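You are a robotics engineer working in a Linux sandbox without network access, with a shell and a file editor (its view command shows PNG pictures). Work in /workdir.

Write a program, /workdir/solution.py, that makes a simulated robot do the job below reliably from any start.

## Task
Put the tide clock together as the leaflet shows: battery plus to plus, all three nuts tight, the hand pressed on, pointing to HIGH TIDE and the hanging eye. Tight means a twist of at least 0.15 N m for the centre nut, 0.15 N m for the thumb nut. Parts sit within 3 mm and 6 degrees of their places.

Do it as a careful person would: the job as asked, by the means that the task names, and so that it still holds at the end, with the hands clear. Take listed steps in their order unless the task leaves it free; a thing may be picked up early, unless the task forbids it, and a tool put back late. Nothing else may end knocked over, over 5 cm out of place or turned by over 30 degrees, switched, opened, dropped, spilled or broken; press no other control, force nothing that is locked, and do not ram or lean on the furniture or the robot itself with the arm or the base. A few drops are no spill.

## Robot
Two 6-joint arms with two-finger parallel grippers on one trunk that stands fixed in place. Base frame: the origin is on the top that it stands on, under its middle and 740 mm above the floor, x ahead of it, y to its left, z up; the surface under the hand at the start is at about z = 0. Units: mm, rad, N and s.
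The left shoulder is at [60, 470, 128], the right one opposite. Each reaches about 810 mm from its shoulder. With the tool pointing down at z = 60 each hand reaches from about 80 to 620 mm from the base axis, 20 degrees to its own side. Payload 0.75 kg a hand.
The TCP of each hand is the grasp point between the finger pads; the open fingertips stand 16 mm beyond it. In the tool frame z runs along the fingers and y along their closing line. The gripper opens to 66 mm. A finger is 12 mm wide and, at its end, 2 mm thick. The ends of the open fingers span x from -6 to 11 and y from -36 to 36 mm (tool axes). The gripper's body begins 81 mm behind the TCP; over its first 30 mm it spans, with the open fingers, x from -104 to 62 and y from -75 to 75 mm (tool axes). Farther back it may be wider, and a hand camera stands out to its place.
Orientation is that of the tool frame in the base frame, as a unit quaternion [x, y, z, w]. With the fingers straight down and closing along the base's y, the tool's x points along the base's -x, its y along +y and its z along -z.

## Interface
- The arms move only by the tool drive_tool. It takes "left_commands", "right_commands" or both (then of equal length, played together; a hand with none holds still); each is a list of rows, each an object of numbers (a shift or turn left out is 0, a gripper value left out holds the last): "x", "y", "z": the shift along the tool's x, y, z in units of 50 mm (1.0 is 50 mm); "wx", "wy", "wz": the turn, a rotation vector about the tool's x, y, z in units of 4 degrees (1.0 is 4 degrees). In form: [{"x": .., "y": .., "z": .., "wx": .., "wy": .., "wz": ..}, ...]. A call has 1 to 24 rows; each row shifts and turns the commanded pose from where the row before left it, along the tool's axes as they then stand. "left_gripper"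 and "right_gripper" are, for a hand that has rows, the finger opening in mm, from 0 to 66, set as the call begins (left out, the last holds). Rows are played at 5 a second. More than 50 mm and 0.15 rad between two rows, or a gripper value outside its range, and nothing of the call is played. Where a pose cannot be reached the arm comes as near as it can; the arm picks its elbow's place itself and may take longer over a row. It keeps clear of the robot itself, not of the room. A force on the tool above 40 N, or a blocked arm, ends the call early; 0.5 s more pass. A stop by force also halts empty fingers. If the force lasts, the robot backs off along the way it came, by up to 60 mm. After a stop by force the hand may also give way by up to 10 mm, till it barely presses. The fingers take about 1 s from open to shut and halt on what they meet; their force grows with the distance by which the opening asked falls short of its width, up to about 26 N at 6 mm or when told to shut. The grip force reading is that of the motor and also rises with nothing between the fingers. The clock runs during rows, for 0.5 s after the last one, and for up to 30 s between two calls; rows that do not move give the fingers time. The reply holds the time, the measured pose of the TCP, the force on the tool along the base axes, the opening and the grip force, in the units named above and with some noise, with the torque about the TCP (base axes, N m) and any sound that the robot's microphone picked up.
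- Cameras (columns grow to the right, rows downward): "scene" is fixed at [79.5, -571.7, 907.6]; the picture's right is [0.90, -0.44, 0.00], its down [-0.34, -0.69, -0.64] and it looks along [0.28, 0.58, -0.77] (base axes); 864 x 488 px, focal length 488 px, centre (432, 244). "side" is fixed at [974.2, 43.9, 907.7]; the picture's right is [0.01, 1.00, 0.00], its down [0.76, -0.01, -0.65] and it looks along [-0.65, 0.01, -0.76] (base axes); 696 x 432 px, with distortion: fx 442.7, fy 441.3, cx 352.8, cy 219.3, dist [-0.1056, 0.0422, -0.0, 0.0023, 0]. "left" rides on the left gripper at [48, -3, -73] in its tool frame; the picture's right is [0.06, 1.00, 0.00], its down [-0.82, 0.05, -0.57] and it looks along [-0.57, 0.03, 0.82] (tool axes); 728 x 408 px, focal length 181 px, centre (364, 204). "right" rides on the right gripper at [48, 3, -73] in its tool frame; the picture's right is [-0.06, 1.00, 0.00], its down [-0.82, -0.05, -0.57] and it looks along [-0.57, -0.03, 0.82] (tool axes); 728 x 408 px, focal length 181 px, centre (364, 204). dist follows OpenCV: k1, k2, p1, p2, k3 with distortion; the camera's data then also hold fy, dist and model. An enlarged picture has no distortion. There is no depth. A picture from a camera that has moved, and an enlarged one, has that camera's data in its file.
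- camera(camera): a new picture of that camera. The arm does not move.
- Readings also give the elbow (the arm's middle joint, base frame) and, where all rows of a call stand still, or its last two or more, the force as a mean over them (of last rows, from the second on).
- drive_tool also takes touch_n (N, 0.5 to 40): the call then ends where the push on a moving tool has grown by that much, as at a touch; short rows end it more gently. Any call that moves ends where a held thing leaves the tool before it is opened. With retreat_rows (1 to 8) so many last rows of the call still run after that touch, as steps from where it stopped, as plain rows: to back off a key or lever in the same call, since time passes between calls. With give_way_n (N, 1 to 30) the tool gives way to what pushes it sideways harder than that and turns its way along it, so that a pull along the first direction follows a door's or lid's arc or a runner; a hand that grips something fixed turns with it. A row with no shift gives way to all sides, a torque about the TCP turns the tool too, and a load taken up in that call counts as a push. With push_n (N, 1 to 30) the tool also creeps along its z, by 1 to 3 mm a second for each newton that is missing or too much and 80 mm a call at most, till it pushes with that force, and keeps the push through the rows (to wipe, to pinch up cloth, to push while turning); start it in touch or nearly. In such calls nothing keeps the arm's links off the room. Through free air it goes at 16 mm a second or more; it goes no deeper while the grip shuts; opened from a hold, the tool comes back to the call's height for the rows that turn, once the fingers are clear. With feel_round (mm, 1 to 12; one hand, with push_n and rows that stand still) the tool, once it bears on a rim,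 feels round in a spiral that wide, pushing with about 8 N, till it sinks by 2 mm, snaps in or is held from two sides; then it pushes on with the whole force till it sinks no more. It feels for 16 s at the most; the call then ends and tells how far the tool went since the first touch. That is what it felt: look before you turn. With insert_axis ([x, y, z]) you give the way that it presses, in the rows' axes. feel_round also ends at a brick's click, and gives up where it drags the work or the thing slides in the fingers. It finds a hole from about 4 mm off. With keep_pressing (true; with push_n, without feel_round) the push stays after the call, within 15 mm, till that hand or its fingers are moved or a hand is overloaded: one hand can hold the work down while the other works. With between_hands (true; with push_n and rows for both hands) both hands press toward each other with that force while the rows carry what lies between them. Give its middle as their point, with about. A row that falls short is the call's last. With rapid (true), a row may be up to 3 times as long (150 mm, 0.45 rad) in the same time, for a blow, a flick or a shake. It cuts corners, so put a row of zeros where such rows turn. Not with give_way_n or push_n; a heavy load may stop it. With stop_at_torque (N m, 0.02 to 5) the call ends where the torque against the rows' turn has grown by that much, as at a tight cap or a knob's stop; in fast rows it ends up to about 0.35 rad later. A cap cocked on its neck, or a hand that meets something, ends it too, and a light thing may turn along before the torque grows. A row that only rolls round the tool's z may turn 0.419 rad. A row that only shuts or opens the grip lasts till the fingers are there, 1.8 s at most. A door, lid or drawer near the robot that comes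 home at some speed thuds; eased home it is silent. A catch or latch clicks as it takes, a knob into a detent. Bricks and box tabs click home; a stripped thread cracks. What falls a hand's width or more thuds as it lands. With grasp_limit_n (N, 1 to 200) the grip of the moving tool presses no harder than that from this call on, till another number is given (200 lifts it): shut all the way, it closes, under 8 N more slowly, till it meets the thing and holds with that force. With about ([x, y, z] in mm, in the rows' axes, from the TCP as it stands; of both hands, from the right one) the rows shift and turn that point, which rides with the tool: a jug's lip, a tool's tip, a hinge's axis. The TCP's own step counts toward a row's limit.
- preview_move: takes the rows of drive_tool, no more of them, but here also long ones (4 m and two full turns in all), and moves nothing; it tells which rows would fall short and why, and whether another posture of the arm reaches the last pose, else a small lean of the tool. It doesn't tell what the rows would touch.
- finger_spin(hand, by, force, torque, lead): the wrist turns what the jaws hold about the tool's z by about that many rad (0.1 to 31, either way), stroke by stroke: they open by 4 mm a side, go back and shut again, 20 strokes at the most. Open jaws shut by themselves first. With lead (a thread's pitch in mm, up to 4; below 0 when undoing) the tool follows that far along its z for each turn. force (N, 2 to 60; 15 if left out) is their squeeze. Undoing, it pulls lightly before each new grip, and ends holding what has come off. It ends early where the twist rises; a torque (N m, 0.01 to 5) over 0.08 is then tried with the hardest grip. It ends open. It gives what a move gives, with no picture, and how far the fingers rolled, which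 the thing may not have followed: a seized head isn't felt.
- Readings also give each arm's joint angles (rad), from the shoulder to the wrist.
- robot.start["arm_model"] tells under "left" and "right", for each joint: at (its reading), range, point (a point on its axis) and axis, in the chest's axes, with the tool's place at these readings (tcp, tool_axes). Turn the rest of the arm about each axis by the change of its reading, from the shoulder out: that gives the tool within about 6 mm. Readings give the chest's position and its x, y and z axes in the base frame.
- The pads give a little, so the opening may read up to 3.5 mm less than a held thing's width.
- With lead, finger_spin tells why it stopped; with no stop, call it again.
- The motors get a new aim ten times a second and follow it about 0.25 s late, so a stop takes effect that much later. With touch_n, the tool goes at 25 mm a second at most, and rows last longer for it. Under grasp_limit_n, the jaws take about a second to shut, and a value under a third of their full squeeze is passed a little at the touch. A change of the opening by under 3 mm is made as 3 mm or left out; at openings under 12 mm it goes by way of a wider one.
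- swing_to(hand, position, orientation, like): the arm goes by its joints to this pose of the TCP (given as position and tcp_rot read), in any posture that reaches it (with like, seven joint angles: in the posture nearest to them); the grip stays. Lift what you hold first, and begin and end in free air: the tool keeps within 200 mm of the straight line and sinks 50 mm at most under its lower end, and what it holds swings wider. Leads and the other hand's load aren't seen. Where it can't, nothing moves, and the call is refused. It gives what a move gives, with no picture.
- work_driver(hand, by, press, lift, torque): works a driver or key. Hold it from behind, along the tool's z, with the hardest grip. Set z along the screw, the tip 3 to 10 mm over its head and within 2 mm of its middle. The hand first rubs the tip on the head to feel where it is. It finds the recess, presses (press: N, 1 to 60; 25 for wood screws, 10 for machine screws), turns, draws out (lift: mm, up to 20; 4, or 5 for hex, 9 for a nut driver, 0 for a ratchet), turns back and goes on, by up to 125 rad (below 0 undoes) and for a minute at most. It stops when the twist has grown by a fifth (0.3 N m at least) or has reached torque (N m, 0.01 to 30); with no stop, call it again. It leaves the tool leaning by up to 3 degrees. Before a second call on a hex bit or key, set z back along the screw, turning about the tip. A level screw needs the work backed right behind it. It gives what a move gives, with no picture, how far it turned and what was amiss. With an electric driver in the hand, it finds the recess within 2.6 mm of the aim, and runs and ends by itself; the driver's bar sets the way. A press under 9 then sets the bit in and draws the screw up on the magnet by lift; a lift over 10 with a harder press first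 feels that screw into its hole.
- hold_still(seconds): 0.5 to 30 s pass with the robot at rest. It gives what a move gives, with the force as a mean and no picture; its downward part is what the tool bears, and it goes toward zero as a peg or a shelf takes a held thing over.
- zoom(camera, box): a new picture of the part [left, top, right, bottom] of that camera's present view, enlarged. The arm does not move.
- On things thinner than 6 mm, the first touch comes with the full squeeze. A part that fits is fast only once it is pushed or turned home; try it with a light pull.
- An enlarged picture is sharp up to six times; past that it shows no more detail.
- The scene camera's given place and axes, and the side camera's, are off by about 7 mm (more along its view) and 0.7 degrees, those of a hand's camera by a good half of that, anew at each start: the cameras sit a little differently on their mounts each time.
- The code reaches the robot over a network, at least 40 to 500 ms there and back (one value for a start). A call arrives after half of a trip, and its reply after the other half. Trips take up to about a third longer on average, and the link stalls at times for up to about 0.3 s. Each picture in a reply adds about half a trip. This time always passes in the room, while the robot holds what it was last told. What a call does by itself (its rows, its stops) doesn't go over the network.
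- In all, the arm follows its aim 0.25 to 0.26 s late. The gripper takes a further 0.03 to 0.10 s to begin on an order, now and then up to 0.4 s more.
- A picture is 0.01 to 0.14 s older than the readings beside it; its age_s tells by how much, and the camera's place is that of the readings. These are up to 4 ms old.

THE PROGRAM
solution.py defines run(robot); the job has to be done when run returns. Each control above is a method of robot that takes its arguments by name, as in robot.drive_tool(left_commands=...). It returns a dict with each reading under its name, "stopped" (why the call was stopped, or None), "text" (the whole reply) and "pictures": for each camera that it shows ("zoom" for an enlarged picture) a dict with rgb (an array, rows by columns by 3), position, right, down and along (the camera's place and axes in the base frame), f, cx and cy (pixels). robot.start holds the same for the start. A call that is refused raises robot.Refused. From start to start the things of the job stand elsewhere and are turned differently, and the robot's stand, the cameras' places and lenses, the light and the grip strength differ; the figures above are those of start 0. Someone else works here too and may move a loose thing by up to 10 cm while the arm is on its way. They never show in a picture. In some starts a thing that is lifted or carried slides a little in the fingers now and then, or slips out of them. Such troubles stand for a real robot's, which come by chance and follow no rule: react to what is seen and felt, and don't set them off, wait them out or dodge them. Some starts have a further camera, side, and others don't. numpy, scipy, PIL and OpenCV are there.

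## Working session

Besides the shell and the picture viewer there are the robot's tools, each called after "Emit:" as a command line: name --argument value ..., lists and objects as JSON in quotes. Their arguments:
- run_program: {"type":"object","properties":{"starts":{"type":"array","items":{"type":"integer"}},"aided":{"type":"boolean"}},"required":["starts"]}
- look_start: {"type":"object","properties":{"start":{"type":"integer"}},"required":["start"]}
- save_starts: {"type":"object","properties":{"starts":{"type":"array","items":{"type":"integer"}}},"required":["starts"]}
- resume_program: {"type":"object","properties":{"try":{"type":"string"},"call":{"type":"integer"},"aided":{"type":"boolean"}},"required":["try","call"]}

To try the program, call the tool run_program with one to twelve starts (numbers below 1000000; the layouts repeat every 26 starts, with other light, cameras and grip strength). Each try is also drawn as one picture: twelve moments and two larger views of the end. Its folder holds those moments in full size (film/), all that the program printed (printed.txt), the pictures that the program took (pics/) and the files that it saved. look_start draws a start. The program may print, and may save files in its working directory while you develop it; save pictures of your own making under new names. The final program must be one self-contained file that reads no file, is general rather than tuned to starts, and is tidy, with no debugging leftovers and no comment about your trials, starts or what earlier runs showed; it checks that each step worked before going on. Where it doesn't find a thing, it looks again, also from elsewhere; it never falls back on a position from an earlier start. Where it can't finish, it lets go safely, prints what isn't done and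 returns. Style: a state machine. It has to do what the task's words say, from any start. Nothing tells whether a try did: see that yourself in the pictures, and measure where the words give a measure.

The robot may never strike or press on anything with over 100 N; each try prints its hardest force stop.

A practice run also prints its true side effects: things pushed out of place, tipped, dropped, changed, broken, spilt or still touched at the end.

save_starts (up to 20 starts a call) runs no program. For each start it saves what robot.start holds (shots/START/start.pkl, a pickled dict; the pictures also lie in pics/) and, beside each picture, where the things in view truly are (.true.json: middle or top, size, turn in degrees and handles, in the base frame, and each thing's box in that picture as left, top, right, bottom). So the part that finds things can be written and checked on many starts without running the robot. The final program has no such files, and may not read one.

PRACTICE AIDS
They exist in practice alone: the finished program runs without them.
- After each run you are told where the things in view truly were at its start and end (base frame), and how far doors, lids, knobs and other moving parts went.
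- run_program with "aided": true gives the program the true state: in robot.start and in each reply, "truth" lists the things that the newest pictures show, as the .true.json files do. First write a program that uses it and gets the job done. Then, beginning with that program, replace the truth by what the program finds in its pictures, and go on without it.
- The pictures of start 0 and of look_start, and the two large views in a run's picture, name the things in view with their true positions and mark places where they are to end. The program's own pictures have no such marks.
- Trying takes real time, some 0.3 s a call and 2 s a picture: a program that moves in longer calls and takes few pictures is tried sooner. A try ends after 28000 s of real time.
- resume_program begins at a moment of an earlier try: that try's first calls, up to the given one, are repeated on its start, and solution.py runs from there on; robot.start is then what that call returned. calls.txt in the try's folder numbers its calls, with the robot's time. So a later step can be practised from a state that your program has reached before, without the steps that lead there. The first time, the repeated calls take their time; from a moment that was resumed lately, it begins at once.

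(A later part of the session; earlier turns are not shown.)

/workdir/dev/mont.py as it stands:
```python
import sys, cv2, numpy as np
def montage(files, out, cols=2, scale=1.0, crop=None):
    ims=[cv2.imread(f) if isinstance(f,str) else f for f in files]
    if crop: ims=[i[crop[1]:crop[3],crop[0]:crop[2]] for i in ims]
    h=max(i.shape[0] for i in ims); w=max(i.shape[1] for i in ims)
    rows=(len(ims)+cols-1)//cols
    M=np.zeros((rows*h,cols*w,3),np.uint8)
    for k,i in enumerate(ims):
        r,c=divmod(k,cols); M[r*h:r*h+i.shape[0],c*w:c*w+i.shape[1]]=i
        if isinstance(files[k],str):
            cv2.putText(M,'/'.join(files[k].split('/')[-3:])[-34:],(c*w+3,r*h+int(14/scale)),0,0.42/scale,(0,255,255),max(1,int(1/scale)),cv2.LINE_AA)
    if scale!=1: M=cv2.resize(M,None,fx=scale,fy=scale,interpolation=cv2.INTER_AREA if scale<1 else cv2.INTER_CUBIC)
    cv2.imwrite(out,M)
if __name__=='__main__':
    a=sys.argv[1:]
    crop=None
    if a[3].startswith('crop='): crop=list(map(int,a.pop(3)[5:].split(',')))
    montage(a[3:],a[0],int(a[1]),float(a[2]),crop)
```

```bash
cd /workdir; cat mk.sh lg.sh dev/harness.py dev/hooks.py dev/x_free.py dev/off.py dev/ed.py; ls dev; ls runs/045_start156 runs/045_start156/ck
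```

```text
#!/bin/bash
# mk.sh [python lines appended]
cd /workdir; cat src/*.py dev/harness.py dev/hooks.py > solution.py; for a in "$@"; do if [ -f "$a" ]; then cat "$a"; else echo "$a"; fi >> solution.py; done; python3 -c "exec(open('solution.py').read()); make_parts()"
#!/bin/bash
# lg.sh run pattern [from [to]]
grep -E "$2" /workdir/runs/$1/out.txt | sed 's/  */ /g; s/\[ /[/g; s/ \]/]/g' | awk -F'[][ ]' -v a=${3:-0} -v b=${4:-99999} '$2+0>=a && $2+0<=b || $1!=""' | cut -c1-${W:-220}


# ======================= dev harness =======================
import pickle as _pk,os as _os,time as _time,json as _json,sys as _sys,traceback as _tb,io as _io
np.set_printoptions(precision=2,suppress=True,linewidth=220);cv2.setNumThreads(1)
Shape.traced=[];Shape.loose=();Shape.__getstate__=lambda s:{**s.__dict__,"traced":[]}
_out=None;_H={}
def log(*a): print(f"[{_H['r'].n} {_H['r'].t:.0f}]",*a,file=_out)
D6=np.array([1,1,1,1/DEG,1/DEG,1/DEG])
def P(T): return None if T is None else np.r_[T[:3,3],yaw_of(T)/DEG,tilt_of(T)/DEG]
class _R:
    def __init__(s,r): s.r=r;s.start=r.start;s.Refused=r.Refused;s.n=0;s.t=0;s.truth=[];s.last=r.start
    def __getattr__(s,n):
        def f(**k):
            s.n+=1;r=getattr(s.r,n)(**k);s.t=r.get('t',s.t)
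            if r.get('truth'): s.truth=r['truth']
            if 'left_position' in r: s.last=r
            ex={a:b for a,b in r.items() if not a.startswith(('left_','right_','chest')) and a not in('t','text','pictures','truth') and b and 'joints allow' not in a and 'stops so' not in a and not a.startswith('stopped in')}
            if ex and n!='zoom': log('   <',n,str(ex).replace('; the commanded pose is now the measured one','').replace('tool went since the first touch','went'))
            return r
        return f
def truth(name): return [[round(x) for x in (*t['centre'],t.get('yaw'))] for t in _H['r'].truth if name in t['name'] and 'board' not in t['name']]
def _overlay(view,items):
    im=view.rgb[...,::-1].copy()
    for k,(shape,T) in enumerate(items):
        Q,_=shape.seen_from(apply(inv(T),view.T[:3,3]));Q=apply(T,Q)
        for u in view.project(Q[view.shows(Q)]): cv2.circle(im,(int(u[0]*16),int(u[1]*16)),9,[(0,255,0),(255,0,255)][k%2],-1,cv2.LINE_AA,4)
    return im
def snap(tag,views,items):
    _os.makedirs('o',exist_ok=True)
    for v in views: cv2.imwrite(f"o/{v.n:04d}_{tag.replace(' ','')}.jpg",_overlay(v,items),[1,92])
class _Pk(_pk.Pickler):
    def persistent_id(s,o):
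        if isinstance(o,_R): return ('robot',)
        if isinstance(o,type) and globals().get(o.__name__) is o and o.__module__==Job.__module__: return ('class',o.__name__)
        if isinstance(o,State): return ('state',o.name)
        if isinstance(o,View): return ('view',{k:v for k,v in o.__dict__.items() if k not in('rgb','smooth')})
class _Up(_pk.Unpickler):
    def persistent_load(s,i):
        if i[0]=='robot': return _H.get('r')
        if i[0]=='class': return globals()[i[1]]
        if i[0]=='state': return State.__members__.get(i[1],State.CHECK)
        v=View.__new__(View);v.__dict__=i[1];v.rgb=cv2.imread(v.file)[...,::-1].copy();v.smooth=cv2.GaussianBlur(v.rgb.astype(np.float32),(0,0),.8);return v
def dump(o,path):
    _os.makedirs(_os.path.dirname(path),exist_ok=True)
    with open(path,'wb') as f: _Pk(f).dump(o)
def undump(path): return _Up(open(path,'rb')).load()
def hook(owner,name,after=None,before=None):
    old=getattr(owner,name) if owner else globals()[name]
    def new(*a,**k):
        if before: before(*a,**k)
        r=old(*a,**k)
        if after: after(r,*a,**k)
        return r
    setattr(owner,name,new) if owner else globals().__setitem__(name,new)
def _pic(v,arm,box):
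    v.n=_H['r'].n;_os.makedirs('v',exist_ok=True);v.file=_os.path.abspath(f'v/{v.n:04d}.png');cv2.imwrite(v.file,v.rgb[...,::-1]);_H['views']=_H.get('views',[])[-1:]+[v]
def refresh(job):
    b=job.bench;fresh=Job(_H['r']);f=fresh.bench
    for old,new in zip(b.things,f.things):
        keep={k:old.__dict__[k] for k in('T','in_hand','mounted','seat','fast','failed_grasps','as_taken','failed_twists','shape') if k in old.__dict__};old.__class__=new.__class__;old.__dict__={**old.__dict__,**new.__dict__,**keep}
    if not hasattr(b,'works'):
        b.movement,b.hand=b.parts[1],b.parts[4];b.works=make_works(b.movement,b.dial);b.things.append(b.works);b.clock_shape=back_shape()
        for p in(b.centre_nut,b.hand):
            if p.mounted: b.unite(p)
    for a,f in((job,fresh),(b,fresh.bench),*zip(b.arms,fresh.bench.arms)):
        for k,v in f.__dict__.items(): a.__dict__.setdefault(k,v)
    if b.parts[0].mounted: b.set_mounted(b.parts[0],False);b.set_mounted(b.parts[0],True)
RESUME=None;STOP=lambda job:False;EXPERIMENT=None
def run(robot):
    global _out
    _out=open('out.txt','w',1);r=_H['r']=_R(robot);hook(Arm,'picture',_pic);hooks()
    if RESUME:
        job=undump(RESUME);r.n=int(_os.path.basename(RESUME).split('_')[0]);refresh(job)
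        for a in job.bench.arms: q=a.q;a.note(robot.start);log('resume dq',(a.q-q)*1e3)
    else: job=Job(r)
    _H['job']=job
    try:
        if EXPERIMENT: EXPERIMENT(job)
        while job.state is not State.END:
            name=job.part.name.replace(' ','') if job.part else ''
            log('=====',job.state.name,name,f'cpu {_time.process_time():.0f}');dump(job,f'ck/{r.n}_{job.state.name}_{name}.pkl')
            if STOP(job): break
            job.step()
    except Exception:
        log(_tb.format_exc());print(_tb.format_exc()[-600:])
    print('calls',r.n,'t',round(r.t),job.state.name,job.part and job.part.name)
def hooks():
    J=lambda:_H['job']
    hook(None,'fit_errors',lambda r,arm,f,S,*a: len(S)>=9 and not dump((arm.side,f,S,r,arm.errors),f'd/calib_{arm.side}.pkl') and log('calib',arm.side,P(r),arm.errors/ERROR_SIZES))
    hook(None,'candidates',lambda r,v,p,*a,**k: log('cand',p.name,[(round(float(m),2),apply(T,p.face).round().tolist()) for m,T in r[:3]]))
    def rel(b,p,T): s=b.nearest_seat(p,T);return between(b.back.T@pose(p=s[:3,3]),T@pose(s.T))*D6
    def insp(T,b,p,g):
        V=_H['views'];log('inspect',p.name,P(T),'marks',np.array(_H['marks'][-2:]),truth(p.name),*(('off',rel(b,p,T),truth('back')) if T is not None and len(p.seats) and b.offset(p,T)[0]<15 else ()));snap('insp'+p.name,V,[(p.shape,g if T is None else T)]);dump((V,p.name,g,T),f"d/{V[0].n}_insp.pkl")
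    hook(None,'close_fit',lambda r,*a:_H.__setitem__('marks',_H.get('marks',[])[-5:]+[r[0]]))
    hook(Bench,'inspect',insp,lambda *a:_H.__setitem__('marks',[]))
    def gl(ok,b,arm,t,*a):
        V=_H['views'][-1:];f=fit(V,t.shape,t.T,spread(.1,.1),.5);log('glance',t.name,ok,round(f.share,2),f.count,*((apply(inv(b.back.T),t.T[:3,3]),truth(t.name),truth('dial'),truth('back')) if J().state.name=='SCREW' and t.is_nut else (between(_H['gT'],t.T)*D6,)));snap('gl'+t.name,V,[(t.shape,t.T)]);dump((V,t.name,_H['gT'],t.T),f"d/{V[0].n}_gl.pkl")
    hook(Bench,'glance',gl,lambda b,arm,t,*a:_H.__setitem__('gT',t.T))
    def bs(ok,b,arm):
        V=_H['views'][-1:];t=b.back;f=fit(V,b.clock_shape,t.T,spread((1,1,.05),.003),2);log('stands',ok,round(f.share,2),f.count,between(_H['gT'],t.T)[:3],truth('back'));snap('stands',V,[(b.clock_shape,t.T)]);dump((V,t.name,_H['gT'],t.T),f"d/{V[0].n}_bs.pkl")
    hook(Bench,'watch_back',bs,lambda b,arm:_H.__setitem__('gT',b.back.T))
    def guard(nm):
        old=getattr(Job,nm)
        def new(j):
            try: return old(j)
            except Exception as e:
                if not isinstance(e,Trouble): log('BUG',_tb.format_exc())
                raise
        setattr(Job,nm,new)
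    for s in State:
        if s is not State.END: guard(s.name.lower())
    def wl(ok,b,arm):
        V=_H['views'][-1:];p=arm.held;f=fit(V,p.shape,V[0].tool@p.in_hand,spread(.1,.1),.5);log('load',p.name,round(f.share,2),'change',between(_H['ih'],p.in_hand)*D6,'vs plan',between(np.eye(4),p.in_hand@J().plan.grasp.T)*D6,'w',arm.opening);snap('load'+p.name,V,[(p.shape,V[0].tool@p.in_hand)]);dump((V,p.name,_H['ih'],p.in_hand),f"d/{V[0].n}_load.pkl")
    hook(Bench,'watch_load',wl,lambda b,arm:_H.__setitem__('ih',arm.held.in_hand))
    hook(Arm,'descend',lambda r,a,T,*x,**k: log('descend',a.side,between(T@shift(z=16),a.tool@shift(z=16))*D6,'F',a.force))
    hook(Job,'plan_pick',lambda r,j: log('plan',j.part.name,'relay' if j.plan.seat is None else 'direct',round(float(j.plan.cost),2),j.plan.arm.side,'lean',round(j.plan.grasp.lean/DEG),j.plan.opening,P(j.plan.place)))
    def off(a):
        p=a.held;b=J().bench;return ('off',rel(b,p,a.tool@p.in_hand)) if p and J().plan.seat is not None else ('tip',apply(inv(b.back.T)@a.tool,(0,0,16)))
    _H['off']=off
    for nm in('bear','roll','twist'): hook(Arm,nm,lambda r,a,*x,nm=nm,**k: log(nm,*[round(float(v),2) for v in x if np.isscalar(v)],*off(a),'F',a.force,'Mz',a.torque[2],'lag',round((a.aim-a.q)[5]*1e3),'w',a.opening,r or ''))
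    hook(Arm,'sink',None,lambda a,T:log('  stage0',*off(a),a.force))
    hook(Arm,'grip',lambda r,a,o,*x,**k: log('grip',round(o),a.opening))
    hook(Arm,'drive',lambda r,a,*x,**k: _sys._getframe(2).f_code.co_name in('sink','bear') and log('  stage',_sys._getframe(2).f_code.co_name,*off(a),a.force))
    class T2(Trouble):
        def __init__(s,m): super().__init__(m[:90]);log('TROUBLE',m[:150])
    globals()['Trouble']=T2
class _Odd:
    def __init__(s,k): s.r=np.random.default_rng(k);s.integers=s.r.integers;s.choice=s.r.choice
    def triangular(s,a,b,c,n):
        u=s.r.uniform(-1,1,n);return u/norm(u,axis=1,keepdims=True)*s.r.uniform(.7,1.1,(n[0],1))
def EXPERIMENT(job):
    b=job.bench
    while job.state is not State.CHOOSE: job.step()
    def flow(part,forced):
        job.part,job.state=part,State.LOCATE
        for _ in range(45):
            log('=====',job.state.name,part.name)
            if job.state is State.PICK:
                if forced:
                    job.plan=freeing_plan(b,part,_Odd(_H['r'].n));job.arm=job.plan.arm;forced-=1
                elif job.plan.seat is not None or part is not b.hand: return log('X ready',part.name,P(part.T))
                pl=job.plan;U=part.T@pl.grasp.T
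                log('X plan',part.name,f'{pl.cost:.1f} w{pl.grasp.width} o{pl.opening} tooltilt {tilt_of(U@DOWN)/DEG:.0f} cant {np.arcsin(U[2,1])/DEG:.0f}',apply(pl.grasp.T,(3.4,0,16)),'from',P(part.T),'to',P(pl.place))
            job.step()
            if job.state is State.CHOOSE: job.state=State.LOCATE
            if job.state in(State.FINISH,State.END): return log('X GAVE UP')
    b.locate(b.hand)
    if b.hand.fallen(b.hand.T): flow(b.hand,0)
    else:
        for i in (4,3,0,1): flow(b.parts[i],1+(i==4))
    for a in b.arms: a.park()
    job.state=State.END
exec(open('/workdir/dev/ld.py').read());exec(open('/workdir/dev/harness.py').read())
import time
def ck(run,pat):
    f=sorted(glob.glob(f'/workdir/runs/{run}/ck/*{pat}*.pkl'),key=lambda f:int(f.split('/')[-1].split('_')[0]))[-1]
    job=undump(f);b=job.bench
    for old,new in zip([b.back,b.leaflet,*b.boards,*b.parts],[make_back(),make_leaflet(),make_board(),make_board(),*make_parts()]):
        keep={k:old.__dict__[k] for k in('T','in_hand','mounted','seat','fast','failed_grasps','as_taken','failed_twists') if k in old.__dict__};old.__dict__={**old.__dict__,**new.__dict__,**keep}
    return job
def ckn(run,n):
    num=lambda f:int(f.split('/')[-1].split('_')[0]);j=undump(max((c for c in glob.glob(f'/workdir/runs/{run}/ck/*.pkl') if num(c)<=n),key=lambda c:(num(c),'PLAN' in c)));b=j.bench
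    for o,new in zip([b.back,b.leaflet,*b.boards,*b.parts],[make_back(),make_leaflet(),make_board(),make_board(),*make_parts()]):
        o.__dict__={**new.__dict__,**{x:o.__dict__[x] for x in('T','in_hand','mounted','seat','fast')}}
    b.back.shape.carry([(p.shape,p.seat) for p in b.parts if p.mounted]);return j
def sub(p,a,b):
    s=open(p).read();assert a in s,(p,a);open(p,'w').write(s.replace(a,b))
def cut(p,a,b,new):
    s=open(p).read();i=s.index(a);j=s.index(b,i) if b else len(s);open(p,'w').write(s[:i]+new+s[j:])
GEO,VIS,SHP,PAR,SEA,ARM,CAL,BEN,JOB=('src/'+n+'.py' for n in 'a_geometry b_vision c_shapes d_parts d_search e_arm f_calib g_bench h_job'.split())
c1.py
c2.py
c3.py
data.py
e1.py
e2.py
e3.py
e4.py
e5.py
e6.py
e7.py
e8.py
ed.py
explib.py
harness.py
hooks.py
kin0.py
lay.py
ld.py
m2.py
m3.py
m4.py
m_back.py
m_fing.py
m_parts.py
mont.py
off.py
plot.py
s_sink.py
showtruth.py
t_18.py
t_18b.py
t_all.py
t_close.py
t_det.py
t_fix.py
t_k.py
t_k2.py
t_load.py
t_load2.py
t_mc.py
t_mc2.py
t_mos.py
t_mov.py
t_nut.py
t_nut2.py
t_peg.py
t_plan.py
t_tip.py
t_track.py
t_track2.py
viz.py
x1.py
x2.py
x3.py
x4.py
x_free.py
runs/045_start156:
calls.txt
ck
d
film
film.png
o
out.txt
pics
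printed.txt
solution.py
v

runs/045_start156/ck:
0_SURVEY_.pkl
102_LOCATE_BACK_battery.pkl
106_CHOOSE_battery.pkl
106_LOCATE_battery.pkl
110_CHECK_battery.pkl
110_PRESS_battery.pkl
128_LOCATE_BACK_battery.pkl
133_CHOOSE_battery.pkl
133_LOCATE_battery.pkl
137_ACCEPT_battery.pkl
137_CHECK_battery.pkl
137_CHOOSE_battery.pkl
137_LOCATE_movement.pkl
141_CHECK_movement.pkl
141_PICK_movement.pkl
141_PLAN_PICK_movement.pkl
150_CARRY_movement.pkl
153_ALIGN_movement.pkl
157_INSERT_movement.pkl
164_LOCATE_BACK_movement.pkl
168_CHOOSE_movement.pkl
168_LOCATE_movement.pkl
172_ACCEPT_movement.pkl
172_CHECK_movement.pkl
172_CHOOSE_movement.pkl
172_LOCATE_dial.pkl
176_CHECK_dial.pkl
176_PICK_dial.pkl
176_PLAN_PICK_dial.pkl
184_CARRY_dial.pkl
187_ALIGN_dial.pkl
188_RECOVER_dial.pkl
189_LOCATE_BACK_dial.pkl
194_CHOOSE_dial.pkl
194_LOCATE_dial.pkl
237_LOCATE_BACK_dial.pkl
237_RECOVER_dial.pkl
241_CHOOSE_dial.pkl
241_LOCATE_dial.pkl
283_LOCATE_BACK_dial.pkl
283_RECOVER_dial.pkl
287_CHOOSE_dial.pkl
287_LOCATE_dial.pkl
30_CALIBRATE_.pkl
329_LOCATE_BACK_dial.pkl
329_RECOVER_dial.pkl
333_CHOOSE_dial.pkl
333_LOCATE_dial.pkl
375_LOCATE_BACK_dial.pkl
375_RECOVER_dial.pkl
379_CHOOSE_dial.pkl
379_LOCATE_dial.pkl
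421_LOCATE_BACK_dial.pkl
421_RECOVER_dial.pkl
425_CHOOSE_dial.pkl
425_LOCATE_dial.pkl
467_LOCATE_BACK_dial.pkl
467_RECOVER_dial.pkl
471_CHOOSE_dial.pkl
471_LOCATE_dial.pkl
513_LOCATE_BACK_dial.pkl
513_RECOVER_dial.pkl
517_CHOOSE_dial.pkl
517_LOCATE_dial.pkl
559_LOCATE_BACK_dial.pkl
559_RECOVER_dial.pkl
563_CHOOSE_dial.pkl
563_LOCATE_dial.pkl
605_LOCATE_BACK_dial.pkl
605_RECOVER_dial.pkl
609_CHOOSE_dial.pkl
609_LOCATE_dial.pkl
651_LOCATE_BACK_dial.pkl
651_RECOVER_dial.pkl
655_CHOOSE_dial.pkl
655_LOCATE_dial.pkl
697_LOCATE_BACK_dial.pkl
697_RECOVER_dial.pkl
701_CHOOSE_dial.pkl
701_LOCATE_dial.pkl
72_CHOOSE_.pkl
72_LOCATE_battery.pkl
743_LOCATE_BACK_dial.pkl
743_RECOVER_dial.pkl
747_CHOOSE_dial.pkl
747_LOCATE_dial.pkl
77_CHECK_battery.pkl
77_PICK_battery.pkl
77_PLAN_PICK_battery.pkl
789_LOCATE_BACK_dial.pkl
789_RECOVER_dial.pkl
793_CHOOSE_dial.pkl
793_LOCATE_dial.pkl
835_RECOVER_dial.pkl
85_CARRY_battery.pkl
88_ALIGN_battery.pkl
93_INSERT_battery.pkl
```

```bash
cd /workdir; W=200 ./lg.sh 045_start156 '.' 176 240; cat runs/045_start156/printed.txt | tail -30; ls runs/045_start156/o | sed -n 20,60p
```

```text
[176 433] inspect dial [387.13 341.58 20.57 0.2 0.] marks [0.72] []
[176 433] ===== CHECK dial cpu 113
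[176 433] ===== PLAN_PICK dial cpu 113
[176 433] plan dial direct 0.1 left lean 0 35.8 [340.34 102.5 38.24 2.38 0.]
[176 433] ===== PICK dial cpu 113
[178 444] glance dial True 0.97 454 [0.07 0.04 0.24 0. 0. -0.01]
[179 446] grip 36 35.8
[180 450] descend left [1.7 2.04 0.44 -0.05 0.39 -0.04] F [0.5 -1.3 2.]
[181 452] descend left [-0.24 -0.02 0.08 -0.14 -0.25 0.12] F [-0.3 0.5 1.9]
[182 454] grip 0 18.6
[184 457] load dial 0.96 change [-0.57 -0.2 -0.18 0.13 -0.31 0.05] vs plan [0.53 -0.04 -0.52 -0.11 -0.17 -0.16] w 18.6
[184 457] ===== CARRY dial cpu 115
[186 461] load dial 0.95 change [-0.01 -0.01 -0.03 0.07 0.05 0.03] vs plan [0.52 -0.07 -0.48 -0.16 -0.1 -0.19] w 18.6
[187 461] stands None 0.94 99 [-0.08 -0. -0.] []
[187 461] ===== ALIGN dial cpu 116
[188 465] < drive_tool {'stopped': 'stopped in row 6 (left hand): the held thing left the tool'}
[188 465] TROUBLE the left arm was stopped: stopped in row 6 (left hand): the held thing left the tool; the commanded pose is now the measured one
[188 465] ===== RECOVER dial cpu 116
[189 467] grip 66 65.5
[189 467] ===== LOCATE_BACK dial cpu 116
[194 474] inspect back [340.26 102.36 0.43 2.44 0.] marks [0.79] []
[194 474] ===== CHOOSE dial cpu 122
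[194 474] ===== LOCATE dial cpu 122
[198 484] inspect dial None marks [0.07] []
[200 504] cand dial [(0.02, [394.0, 186.0, 19.0]), (0.02, [368.0, 161.0, 20.0]), (0.01, [378.0, 175.0, 21.0])]
[204 511] inspect dial None marks [0.07] []
[206 534] cand dial [(0.02, [342.0, 106.0, 37.0]), (0.01, [379.0, 187.0, 59.0]), (0.01, [358.0, 175.0, 58.0])]
[208 539] cand dial [(0.02, [368.0, 160.0, 21.0]), (0.01, [394.0, 185.0, 21.0]), (0.01, [446.0, 136.0, 21.0])]
[231 577] cand leaflet [(0.9, [499.0, 127.0, 6.0]), (0.53, [194.0, -246.0, 1.0]), (0.49, [208.0, 420.0, -0.0])]
[231 577] cand board [(0.89, [338.0, 362.0, 8.0]), (0.67, [327.0, -194.0, 8.0]), (0.38, [326.0, -222.0, 7.0])]
[231 577] cand rim [(0.99, [365.0, -148.0, 46.0])]
[231 577] cand hand [(0.91, [516.0, 488.0, 8.0])]
[231 577] cand centre nut [(0.93, [361.0, -52.0, 14.0]), (0.31, [396.0, 185.0, 15.0]), (0.23, [274.0, 286.0, 15.0])]
[231 577] cand thumb nut [(0.96, [186.0, -158.0, 16.0]), (0.94, [203.0, -306.0, 16.0]), (0.87, [362.0, -53.0, 16.0])]
[231 577] cand thumb nut [(0.96, [186.0, -158.0, 16.0]), (0.94, [203.0, -306.0, 16.0]), (0.87, [362.0, -53.0, 16.0])]
[231 577] cand dial [(0.02, [366.0, 162.0, 21.0]), (0.02, [391.0, 185.0, 21.0]), (0.01, [372.0, 181.0, 21.0])]
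[235 602] inspect dial None marks [0.08] []
[237 622] cand dial [(0.06, [345.0, 105.0, 38.0]), (0.02, [443.0, 209.0, 22.0]), (0.01, [392.0, 185.0, 19.0])]
[237 622] TROUBLE the dial isn't to be seen
[237 622] ===== RECOVER dial cpu 205
[237 622] ===== LOCATE_BACK dial cpu 205
ALIGN: the left arm was stopped: stopped in row 6 (left hand): the held thing left the tool; the 
LOCATE: the dial isn't to be seen
LOCATE: the dial isn't to be seen
LOCATE: the dial isn't to be seen
LOCATE: the dial isn't to be seen
LOCATE: the dial isn't to be seen
LOCATE: the dial isn't to be seen
LOCATE: the dial isn't to be seen
LOCATE: the dial isn't to be seen
LOCATE: the dial isn't to be seen
LOCATE: the dial isn't to be seen
LOCATE: the dial isn't to be seen
LOCATE: the dial isn't to be seen
LOCATE: the dial isn't to be seen
LOCATE: the dial isn't to be seen
Not done: dial, centre nut, hand, rim, thumb nut, thumb nut.
calls 836 t 2722 END dial
0143_glmovement.jpg
0150_loadmovement.jpg
0152_loadmovement.jpg
0153_stands.jpg
0156_loadmovement.jpg
0157_stands.jpg
0160_loadmovement.jpg
0166_inspback.jpg
0168_inspback.jpg
0170_inspmovement.jpg
0172_inspmovement.jpg
0174_inspdial.jpg
0176_inspdial.jpg
0178_gldial.jpg
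0184_loaddial.jpg
0186_loaddial.jpg
0187_stands.jpg
0192_inspback.jpg
0194_inspback.jpg
0196_inspdial.jpg
0198_inspdial.jpg
0202_inspdial.jpg
0204_inspdial.jpg
0233_inspdial.jpg
0235_inspdial.jpg
0239_inspback.jpg
0241_inspback.jpg
0243_inspdial.jpg
0245_inspdial.jpg
0249_inspdial.jpg
0251_inspdial.jpg
0279_inspdial.jpg
0281_inspdial.jpg
0285_inspback.jpg
0287_inspback.jpg
0289_inspdial.jpg
0291_inspdial.jpg
0295_inspdial.jpg
0297_inspdial.jpg
0325_inspdial.jpg
0327_inspdial.jpg
```

View /workdir/runs/045_start156/film.png

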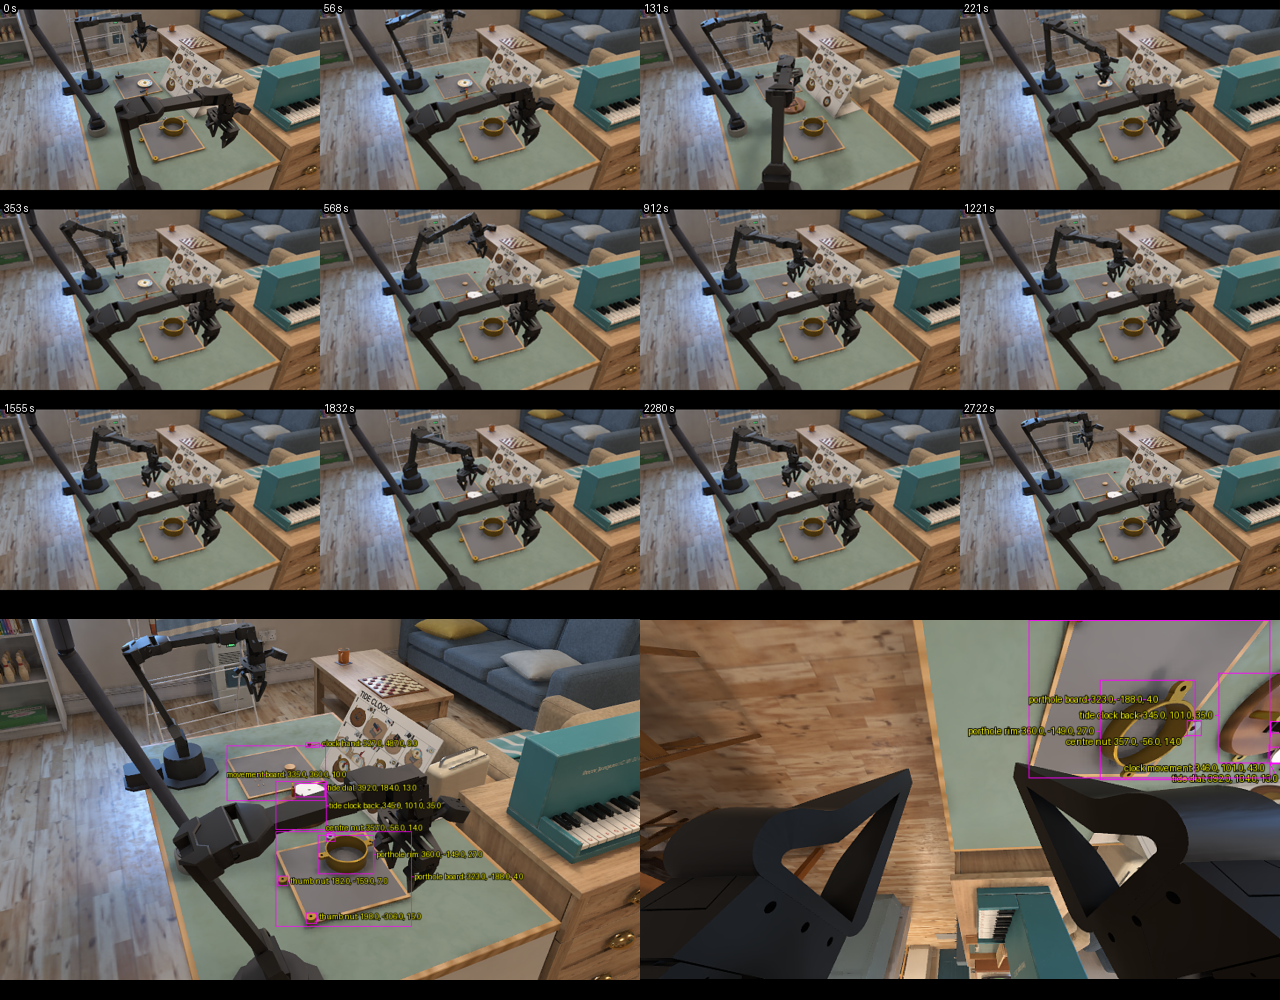

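```bash
cd /workdir; ls runs/045_start156/v | sed -n 40,75p | tr '\n' ' '; cd runs/045_start156/v; python3 /workdir/dev/mont.py /workdir/tmp/m.png 2 1 0186.png 0192.png 0194.png 0200.png 0206.png 0208.png 0233.png 0235.png
```

```text
0106.png 0108.png 0110.png 0131.png 0133.png 0135.png 0137.png 0139.png 0141.png 0143.png 0150.png 0152.png 0153.png 0156.png 0157.png 0160.png 0166.png 0168.png 0170.png 0172.png 0174.png 0176.png 0178.png 0184.png 0186.png 0187.png 0192.png 0194.png 0196.png 0198.png 0200.png 0202.png 0204.png 0206.png 0208.png 0213.png 
```

View /workdir/tmp/m.png

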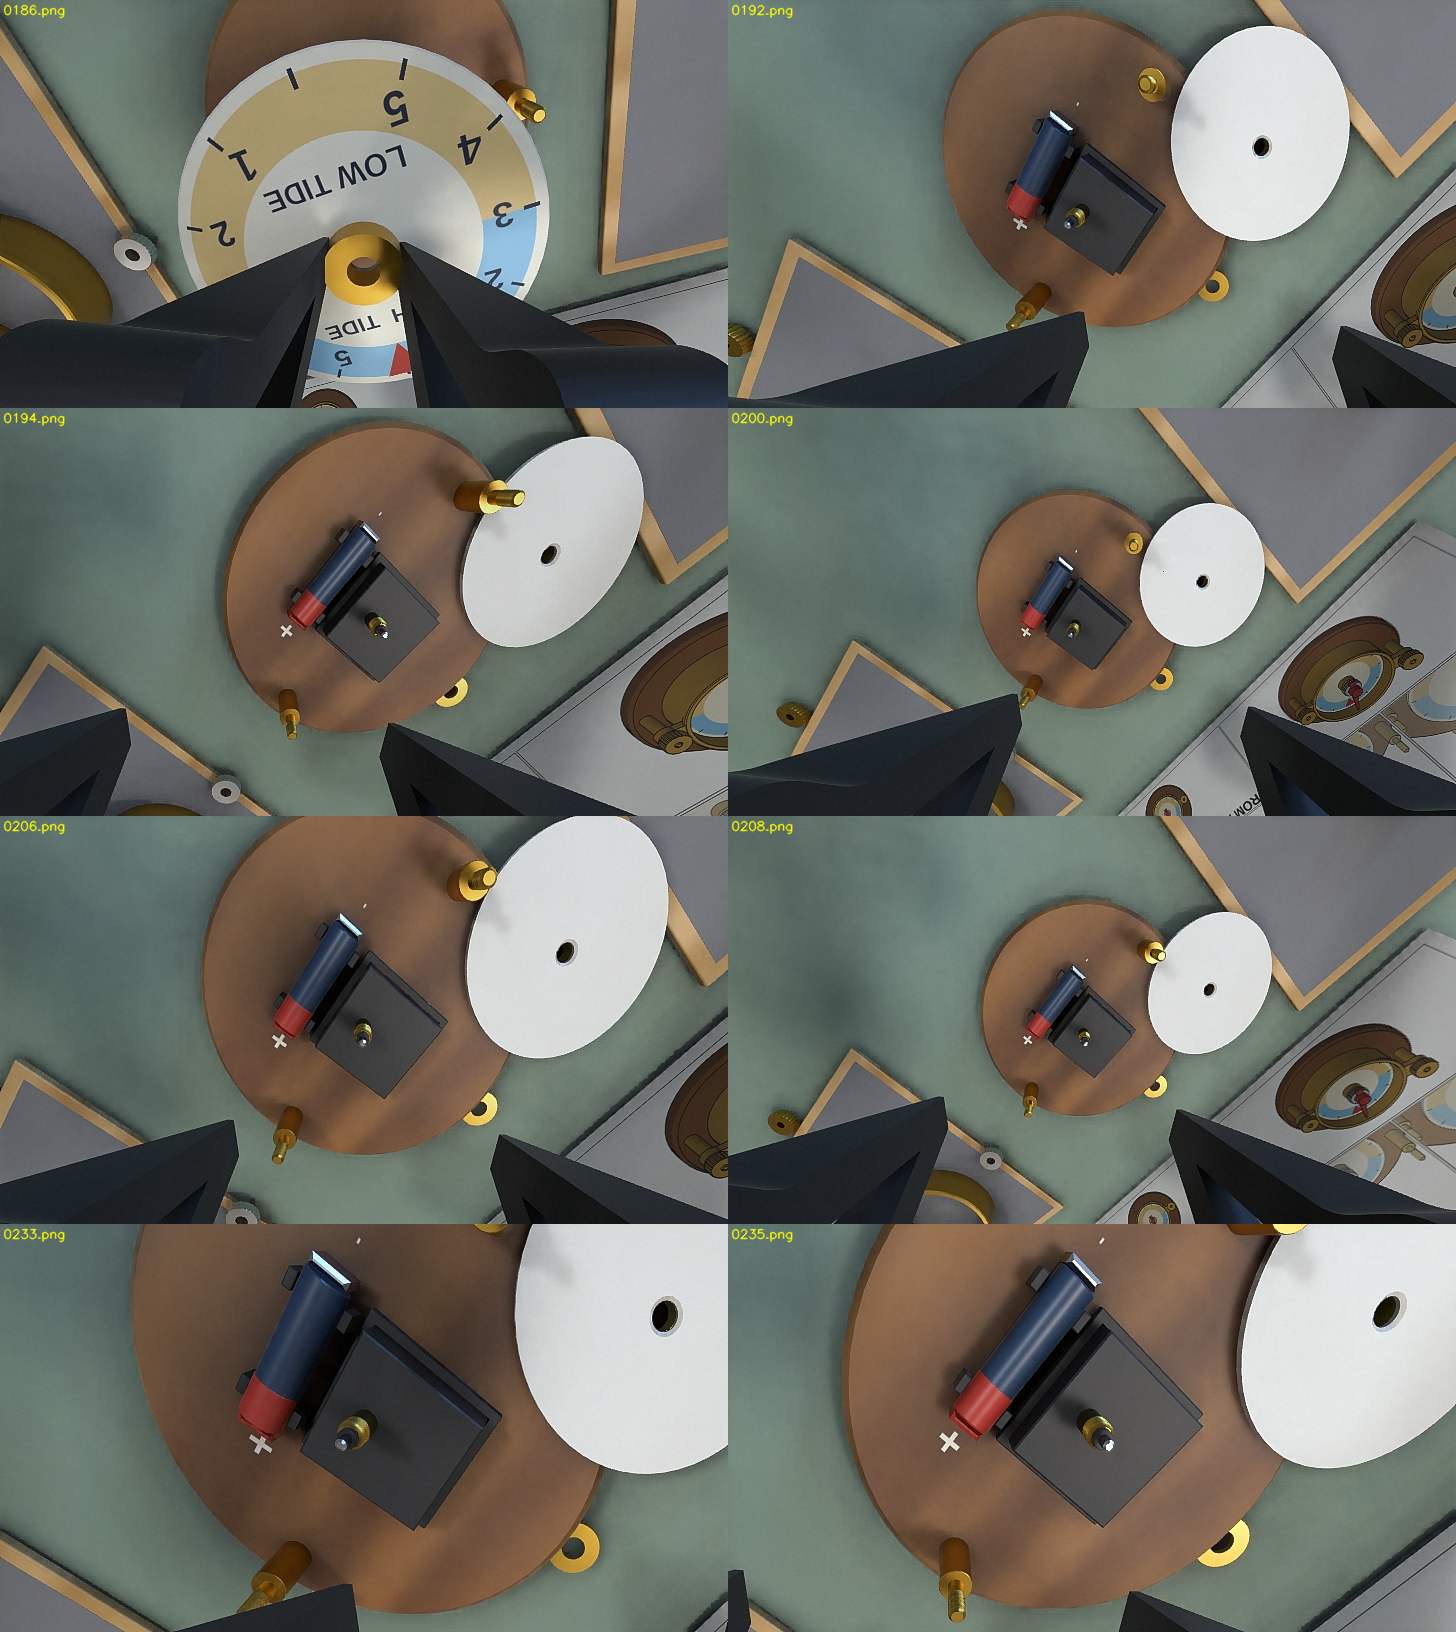

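```bash
cd /workdir; for d in runs/04*; do echo "$d: $(grep -v '^calls' $d/printed.txt 2>/dev/null | cut -c1-70 | tr '\n' '|' | cut -c1-330)"; done
```

```text
runs/040_start1000: 
runs/040_start21: 
runs/040_start45: 
runs/040_start49: 
runs/041_start25: 
runs/041_start39: 
runs/041_start43: 
runs/041_start47: 
runs/041_start50: 
runs/041_start66: 
runs/041_start68: 
runs/041_start70: 
runs/041_start71: 
runs/041_start72: 
runs/041_start74: 
runs/041_start75: 
runs/042_start70: 
runs/044_start1: 
runs/044_start122: PICK: the left hand met something|PICK: the left hand met something|
runs/044_start148: PICK: the fingers missed the hand|
runs/044_start18: PICK: the fingers missed the hand|
runs/044_start2: 
runs/044_start20: 
runs/044_start44: 
runs/044_start70: PICK: the fingers missed the hand|
runs/044_start96: PICK: the fingers missed the hand|
runs/045_start156: ALIGN: the left arm was stopped: stopped in row 6 (left hand): the hel|LOCATE: the dial isn't to be seen|LOCATE: the dial isn't to be seen|LOCATE: the dial isn't to be seen|LOCATE: the dial isn't to be seen|LOCATE: the dial isn't to be seen|LOCATE: the dial isn't to be seen|LOCATE: the dial isn't to be seen|LOCATE: the dial isn'
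runs/045_start157: PICK: the fingers missed the thumb nut|The tide clock is put together.|
runs/045_start158: The tide clock is put together.|
runs/045_start159: The tide clock is put together.|
runs/045_start160: PICK: the left arm was stopped: stopped in row 9 (left hand): the held|ALIGN: the left arm was stopped: stopped in row 12 (left hand): the he|PICK: the left arm was stopped: out of reach|The tide clock is put together.|
runs/045_start161: PICK: the left arm was stopped: stopped in row 8 (left hand): the held|LAY_DOWN: the left arm was stopped: stopped in row 5 (left hand): the |PICK: the left arm was stopped: stopped in row 8 (left hand): the held|The tide clock is put together.|
runs/045_start162: The tide clock is put together.|
runs/045_start163: CARRY: the back isn't as it was|CARRY: the back isn't as it was|The tide clock is put together.|
runs/045_start165: The tide clock is put together.|
runs/045_start166: PICK: the fingers missed the battery|The tide clock is put together.|
runs/045_start167: ALIGN: the left arm was stopped: stopped in row 11 (left hand): the he|The tide clock is put together.|
runs/045_start174: PICK: the fingers missed the hand|PICK: the fingers missed the hand|PICK: the fingers missed the hand|The tide clock is put together.|
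```

```bash
cd /workdir; for s in 156 157 158 159 160 161 162 163 165 166 167 174; do echo "== $s $(tail -1 runs/045_start$s/printed.txt)"; grep -B6 "left the tool'" runs/045_start$s/out.txt | grep -E "=====|left the tool" | tail -6 | cut -c1-130; done; grep "=====" runs/045_start163/out.txt | awk '{print $4,$5}' | sort | uniq -c | sort -rn | head -20
```

```text
== 156 calls 836 t 2722 END dial
[184 457] ===== CARRY dial cpu 115
[187 461] ===== ALIGN dial cpu 116
[188 465]    < drive_tool {'stopped': 'stopped in row 6 (left hand): the held thing left the tool'}
== 157 calls 810 t 1946 END None
== 158 calls 778 t 1708 END None
== 159 calls 853 t 2165 END None
== 160 calls 1140 t 2509 END None
[152 359] ===== PICK dial cpu 94
[159 378]    < drive_tool {'stopped': 'stopped in row 9 (left hand): the held thing left the tool'}
[180 424] ===== CARRY dial cpu 111
[183 429] ===== ALIGN dial cpu 113
[184 433]    < drive_tool {'stopped': 'stopped in row 12 (left hand): the held thing left the tool'}
== 161 calls 853 t 2047 END None
[462 1102] ===== LAY_DOWN thumbnut cpu 255
[464 1106]    < drive_tool {'stopped': 'stopped in row 6 (right hand): the held thing left the tool'}
[636 1506] ===== LAY_DOWN thumbnut cpu 299
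[637 1509]    < drive_tool {'stopped': 'stopped in row 5 (left hand): the held thing left the tool', 'heard': 'thud'}
[653 1554] ===== PICK thumbnut cpu 325
[660 1570]    < drive_tool {'stopped': 'stopped in row 8 (left hand): the held thing left the tool'}
== 162 calls 808 t 1920 END None
== 163 calls 1886 t 4062 END None
== 165 calls 715 t 1923 END None
== 166 calls 918 t 2459 END None
== 167 calls 878 t 2060 END None
[147 367]    < drive_tool {'stopped': 'stopped in row 11 (left hand): the held thing left the tool'}
== 174 calls 833 t 1973 END None
     43 INSERT hand
     43 CARRY hand
     43 ALIGN hand
     16 LOCATE hand
     16 CHOOSE hand
     16 CHECK hand
     14 SCREW thumbnut
     12 LOCATE movement
     12 CHOOSE movement
     12 CHECK movement
     11 ACCEPT movement
     10 LOCATE thumbnut
     10 CHECK thumbnut
      9 CHOOSE thumbnut
      8 SCREW centrenut
      8 PLAN_PICK hand
      8 PICK hand
      8 LOCATE_BACK hand
      8 LOCATE_BACK dial
      8 LOCATE dial
```

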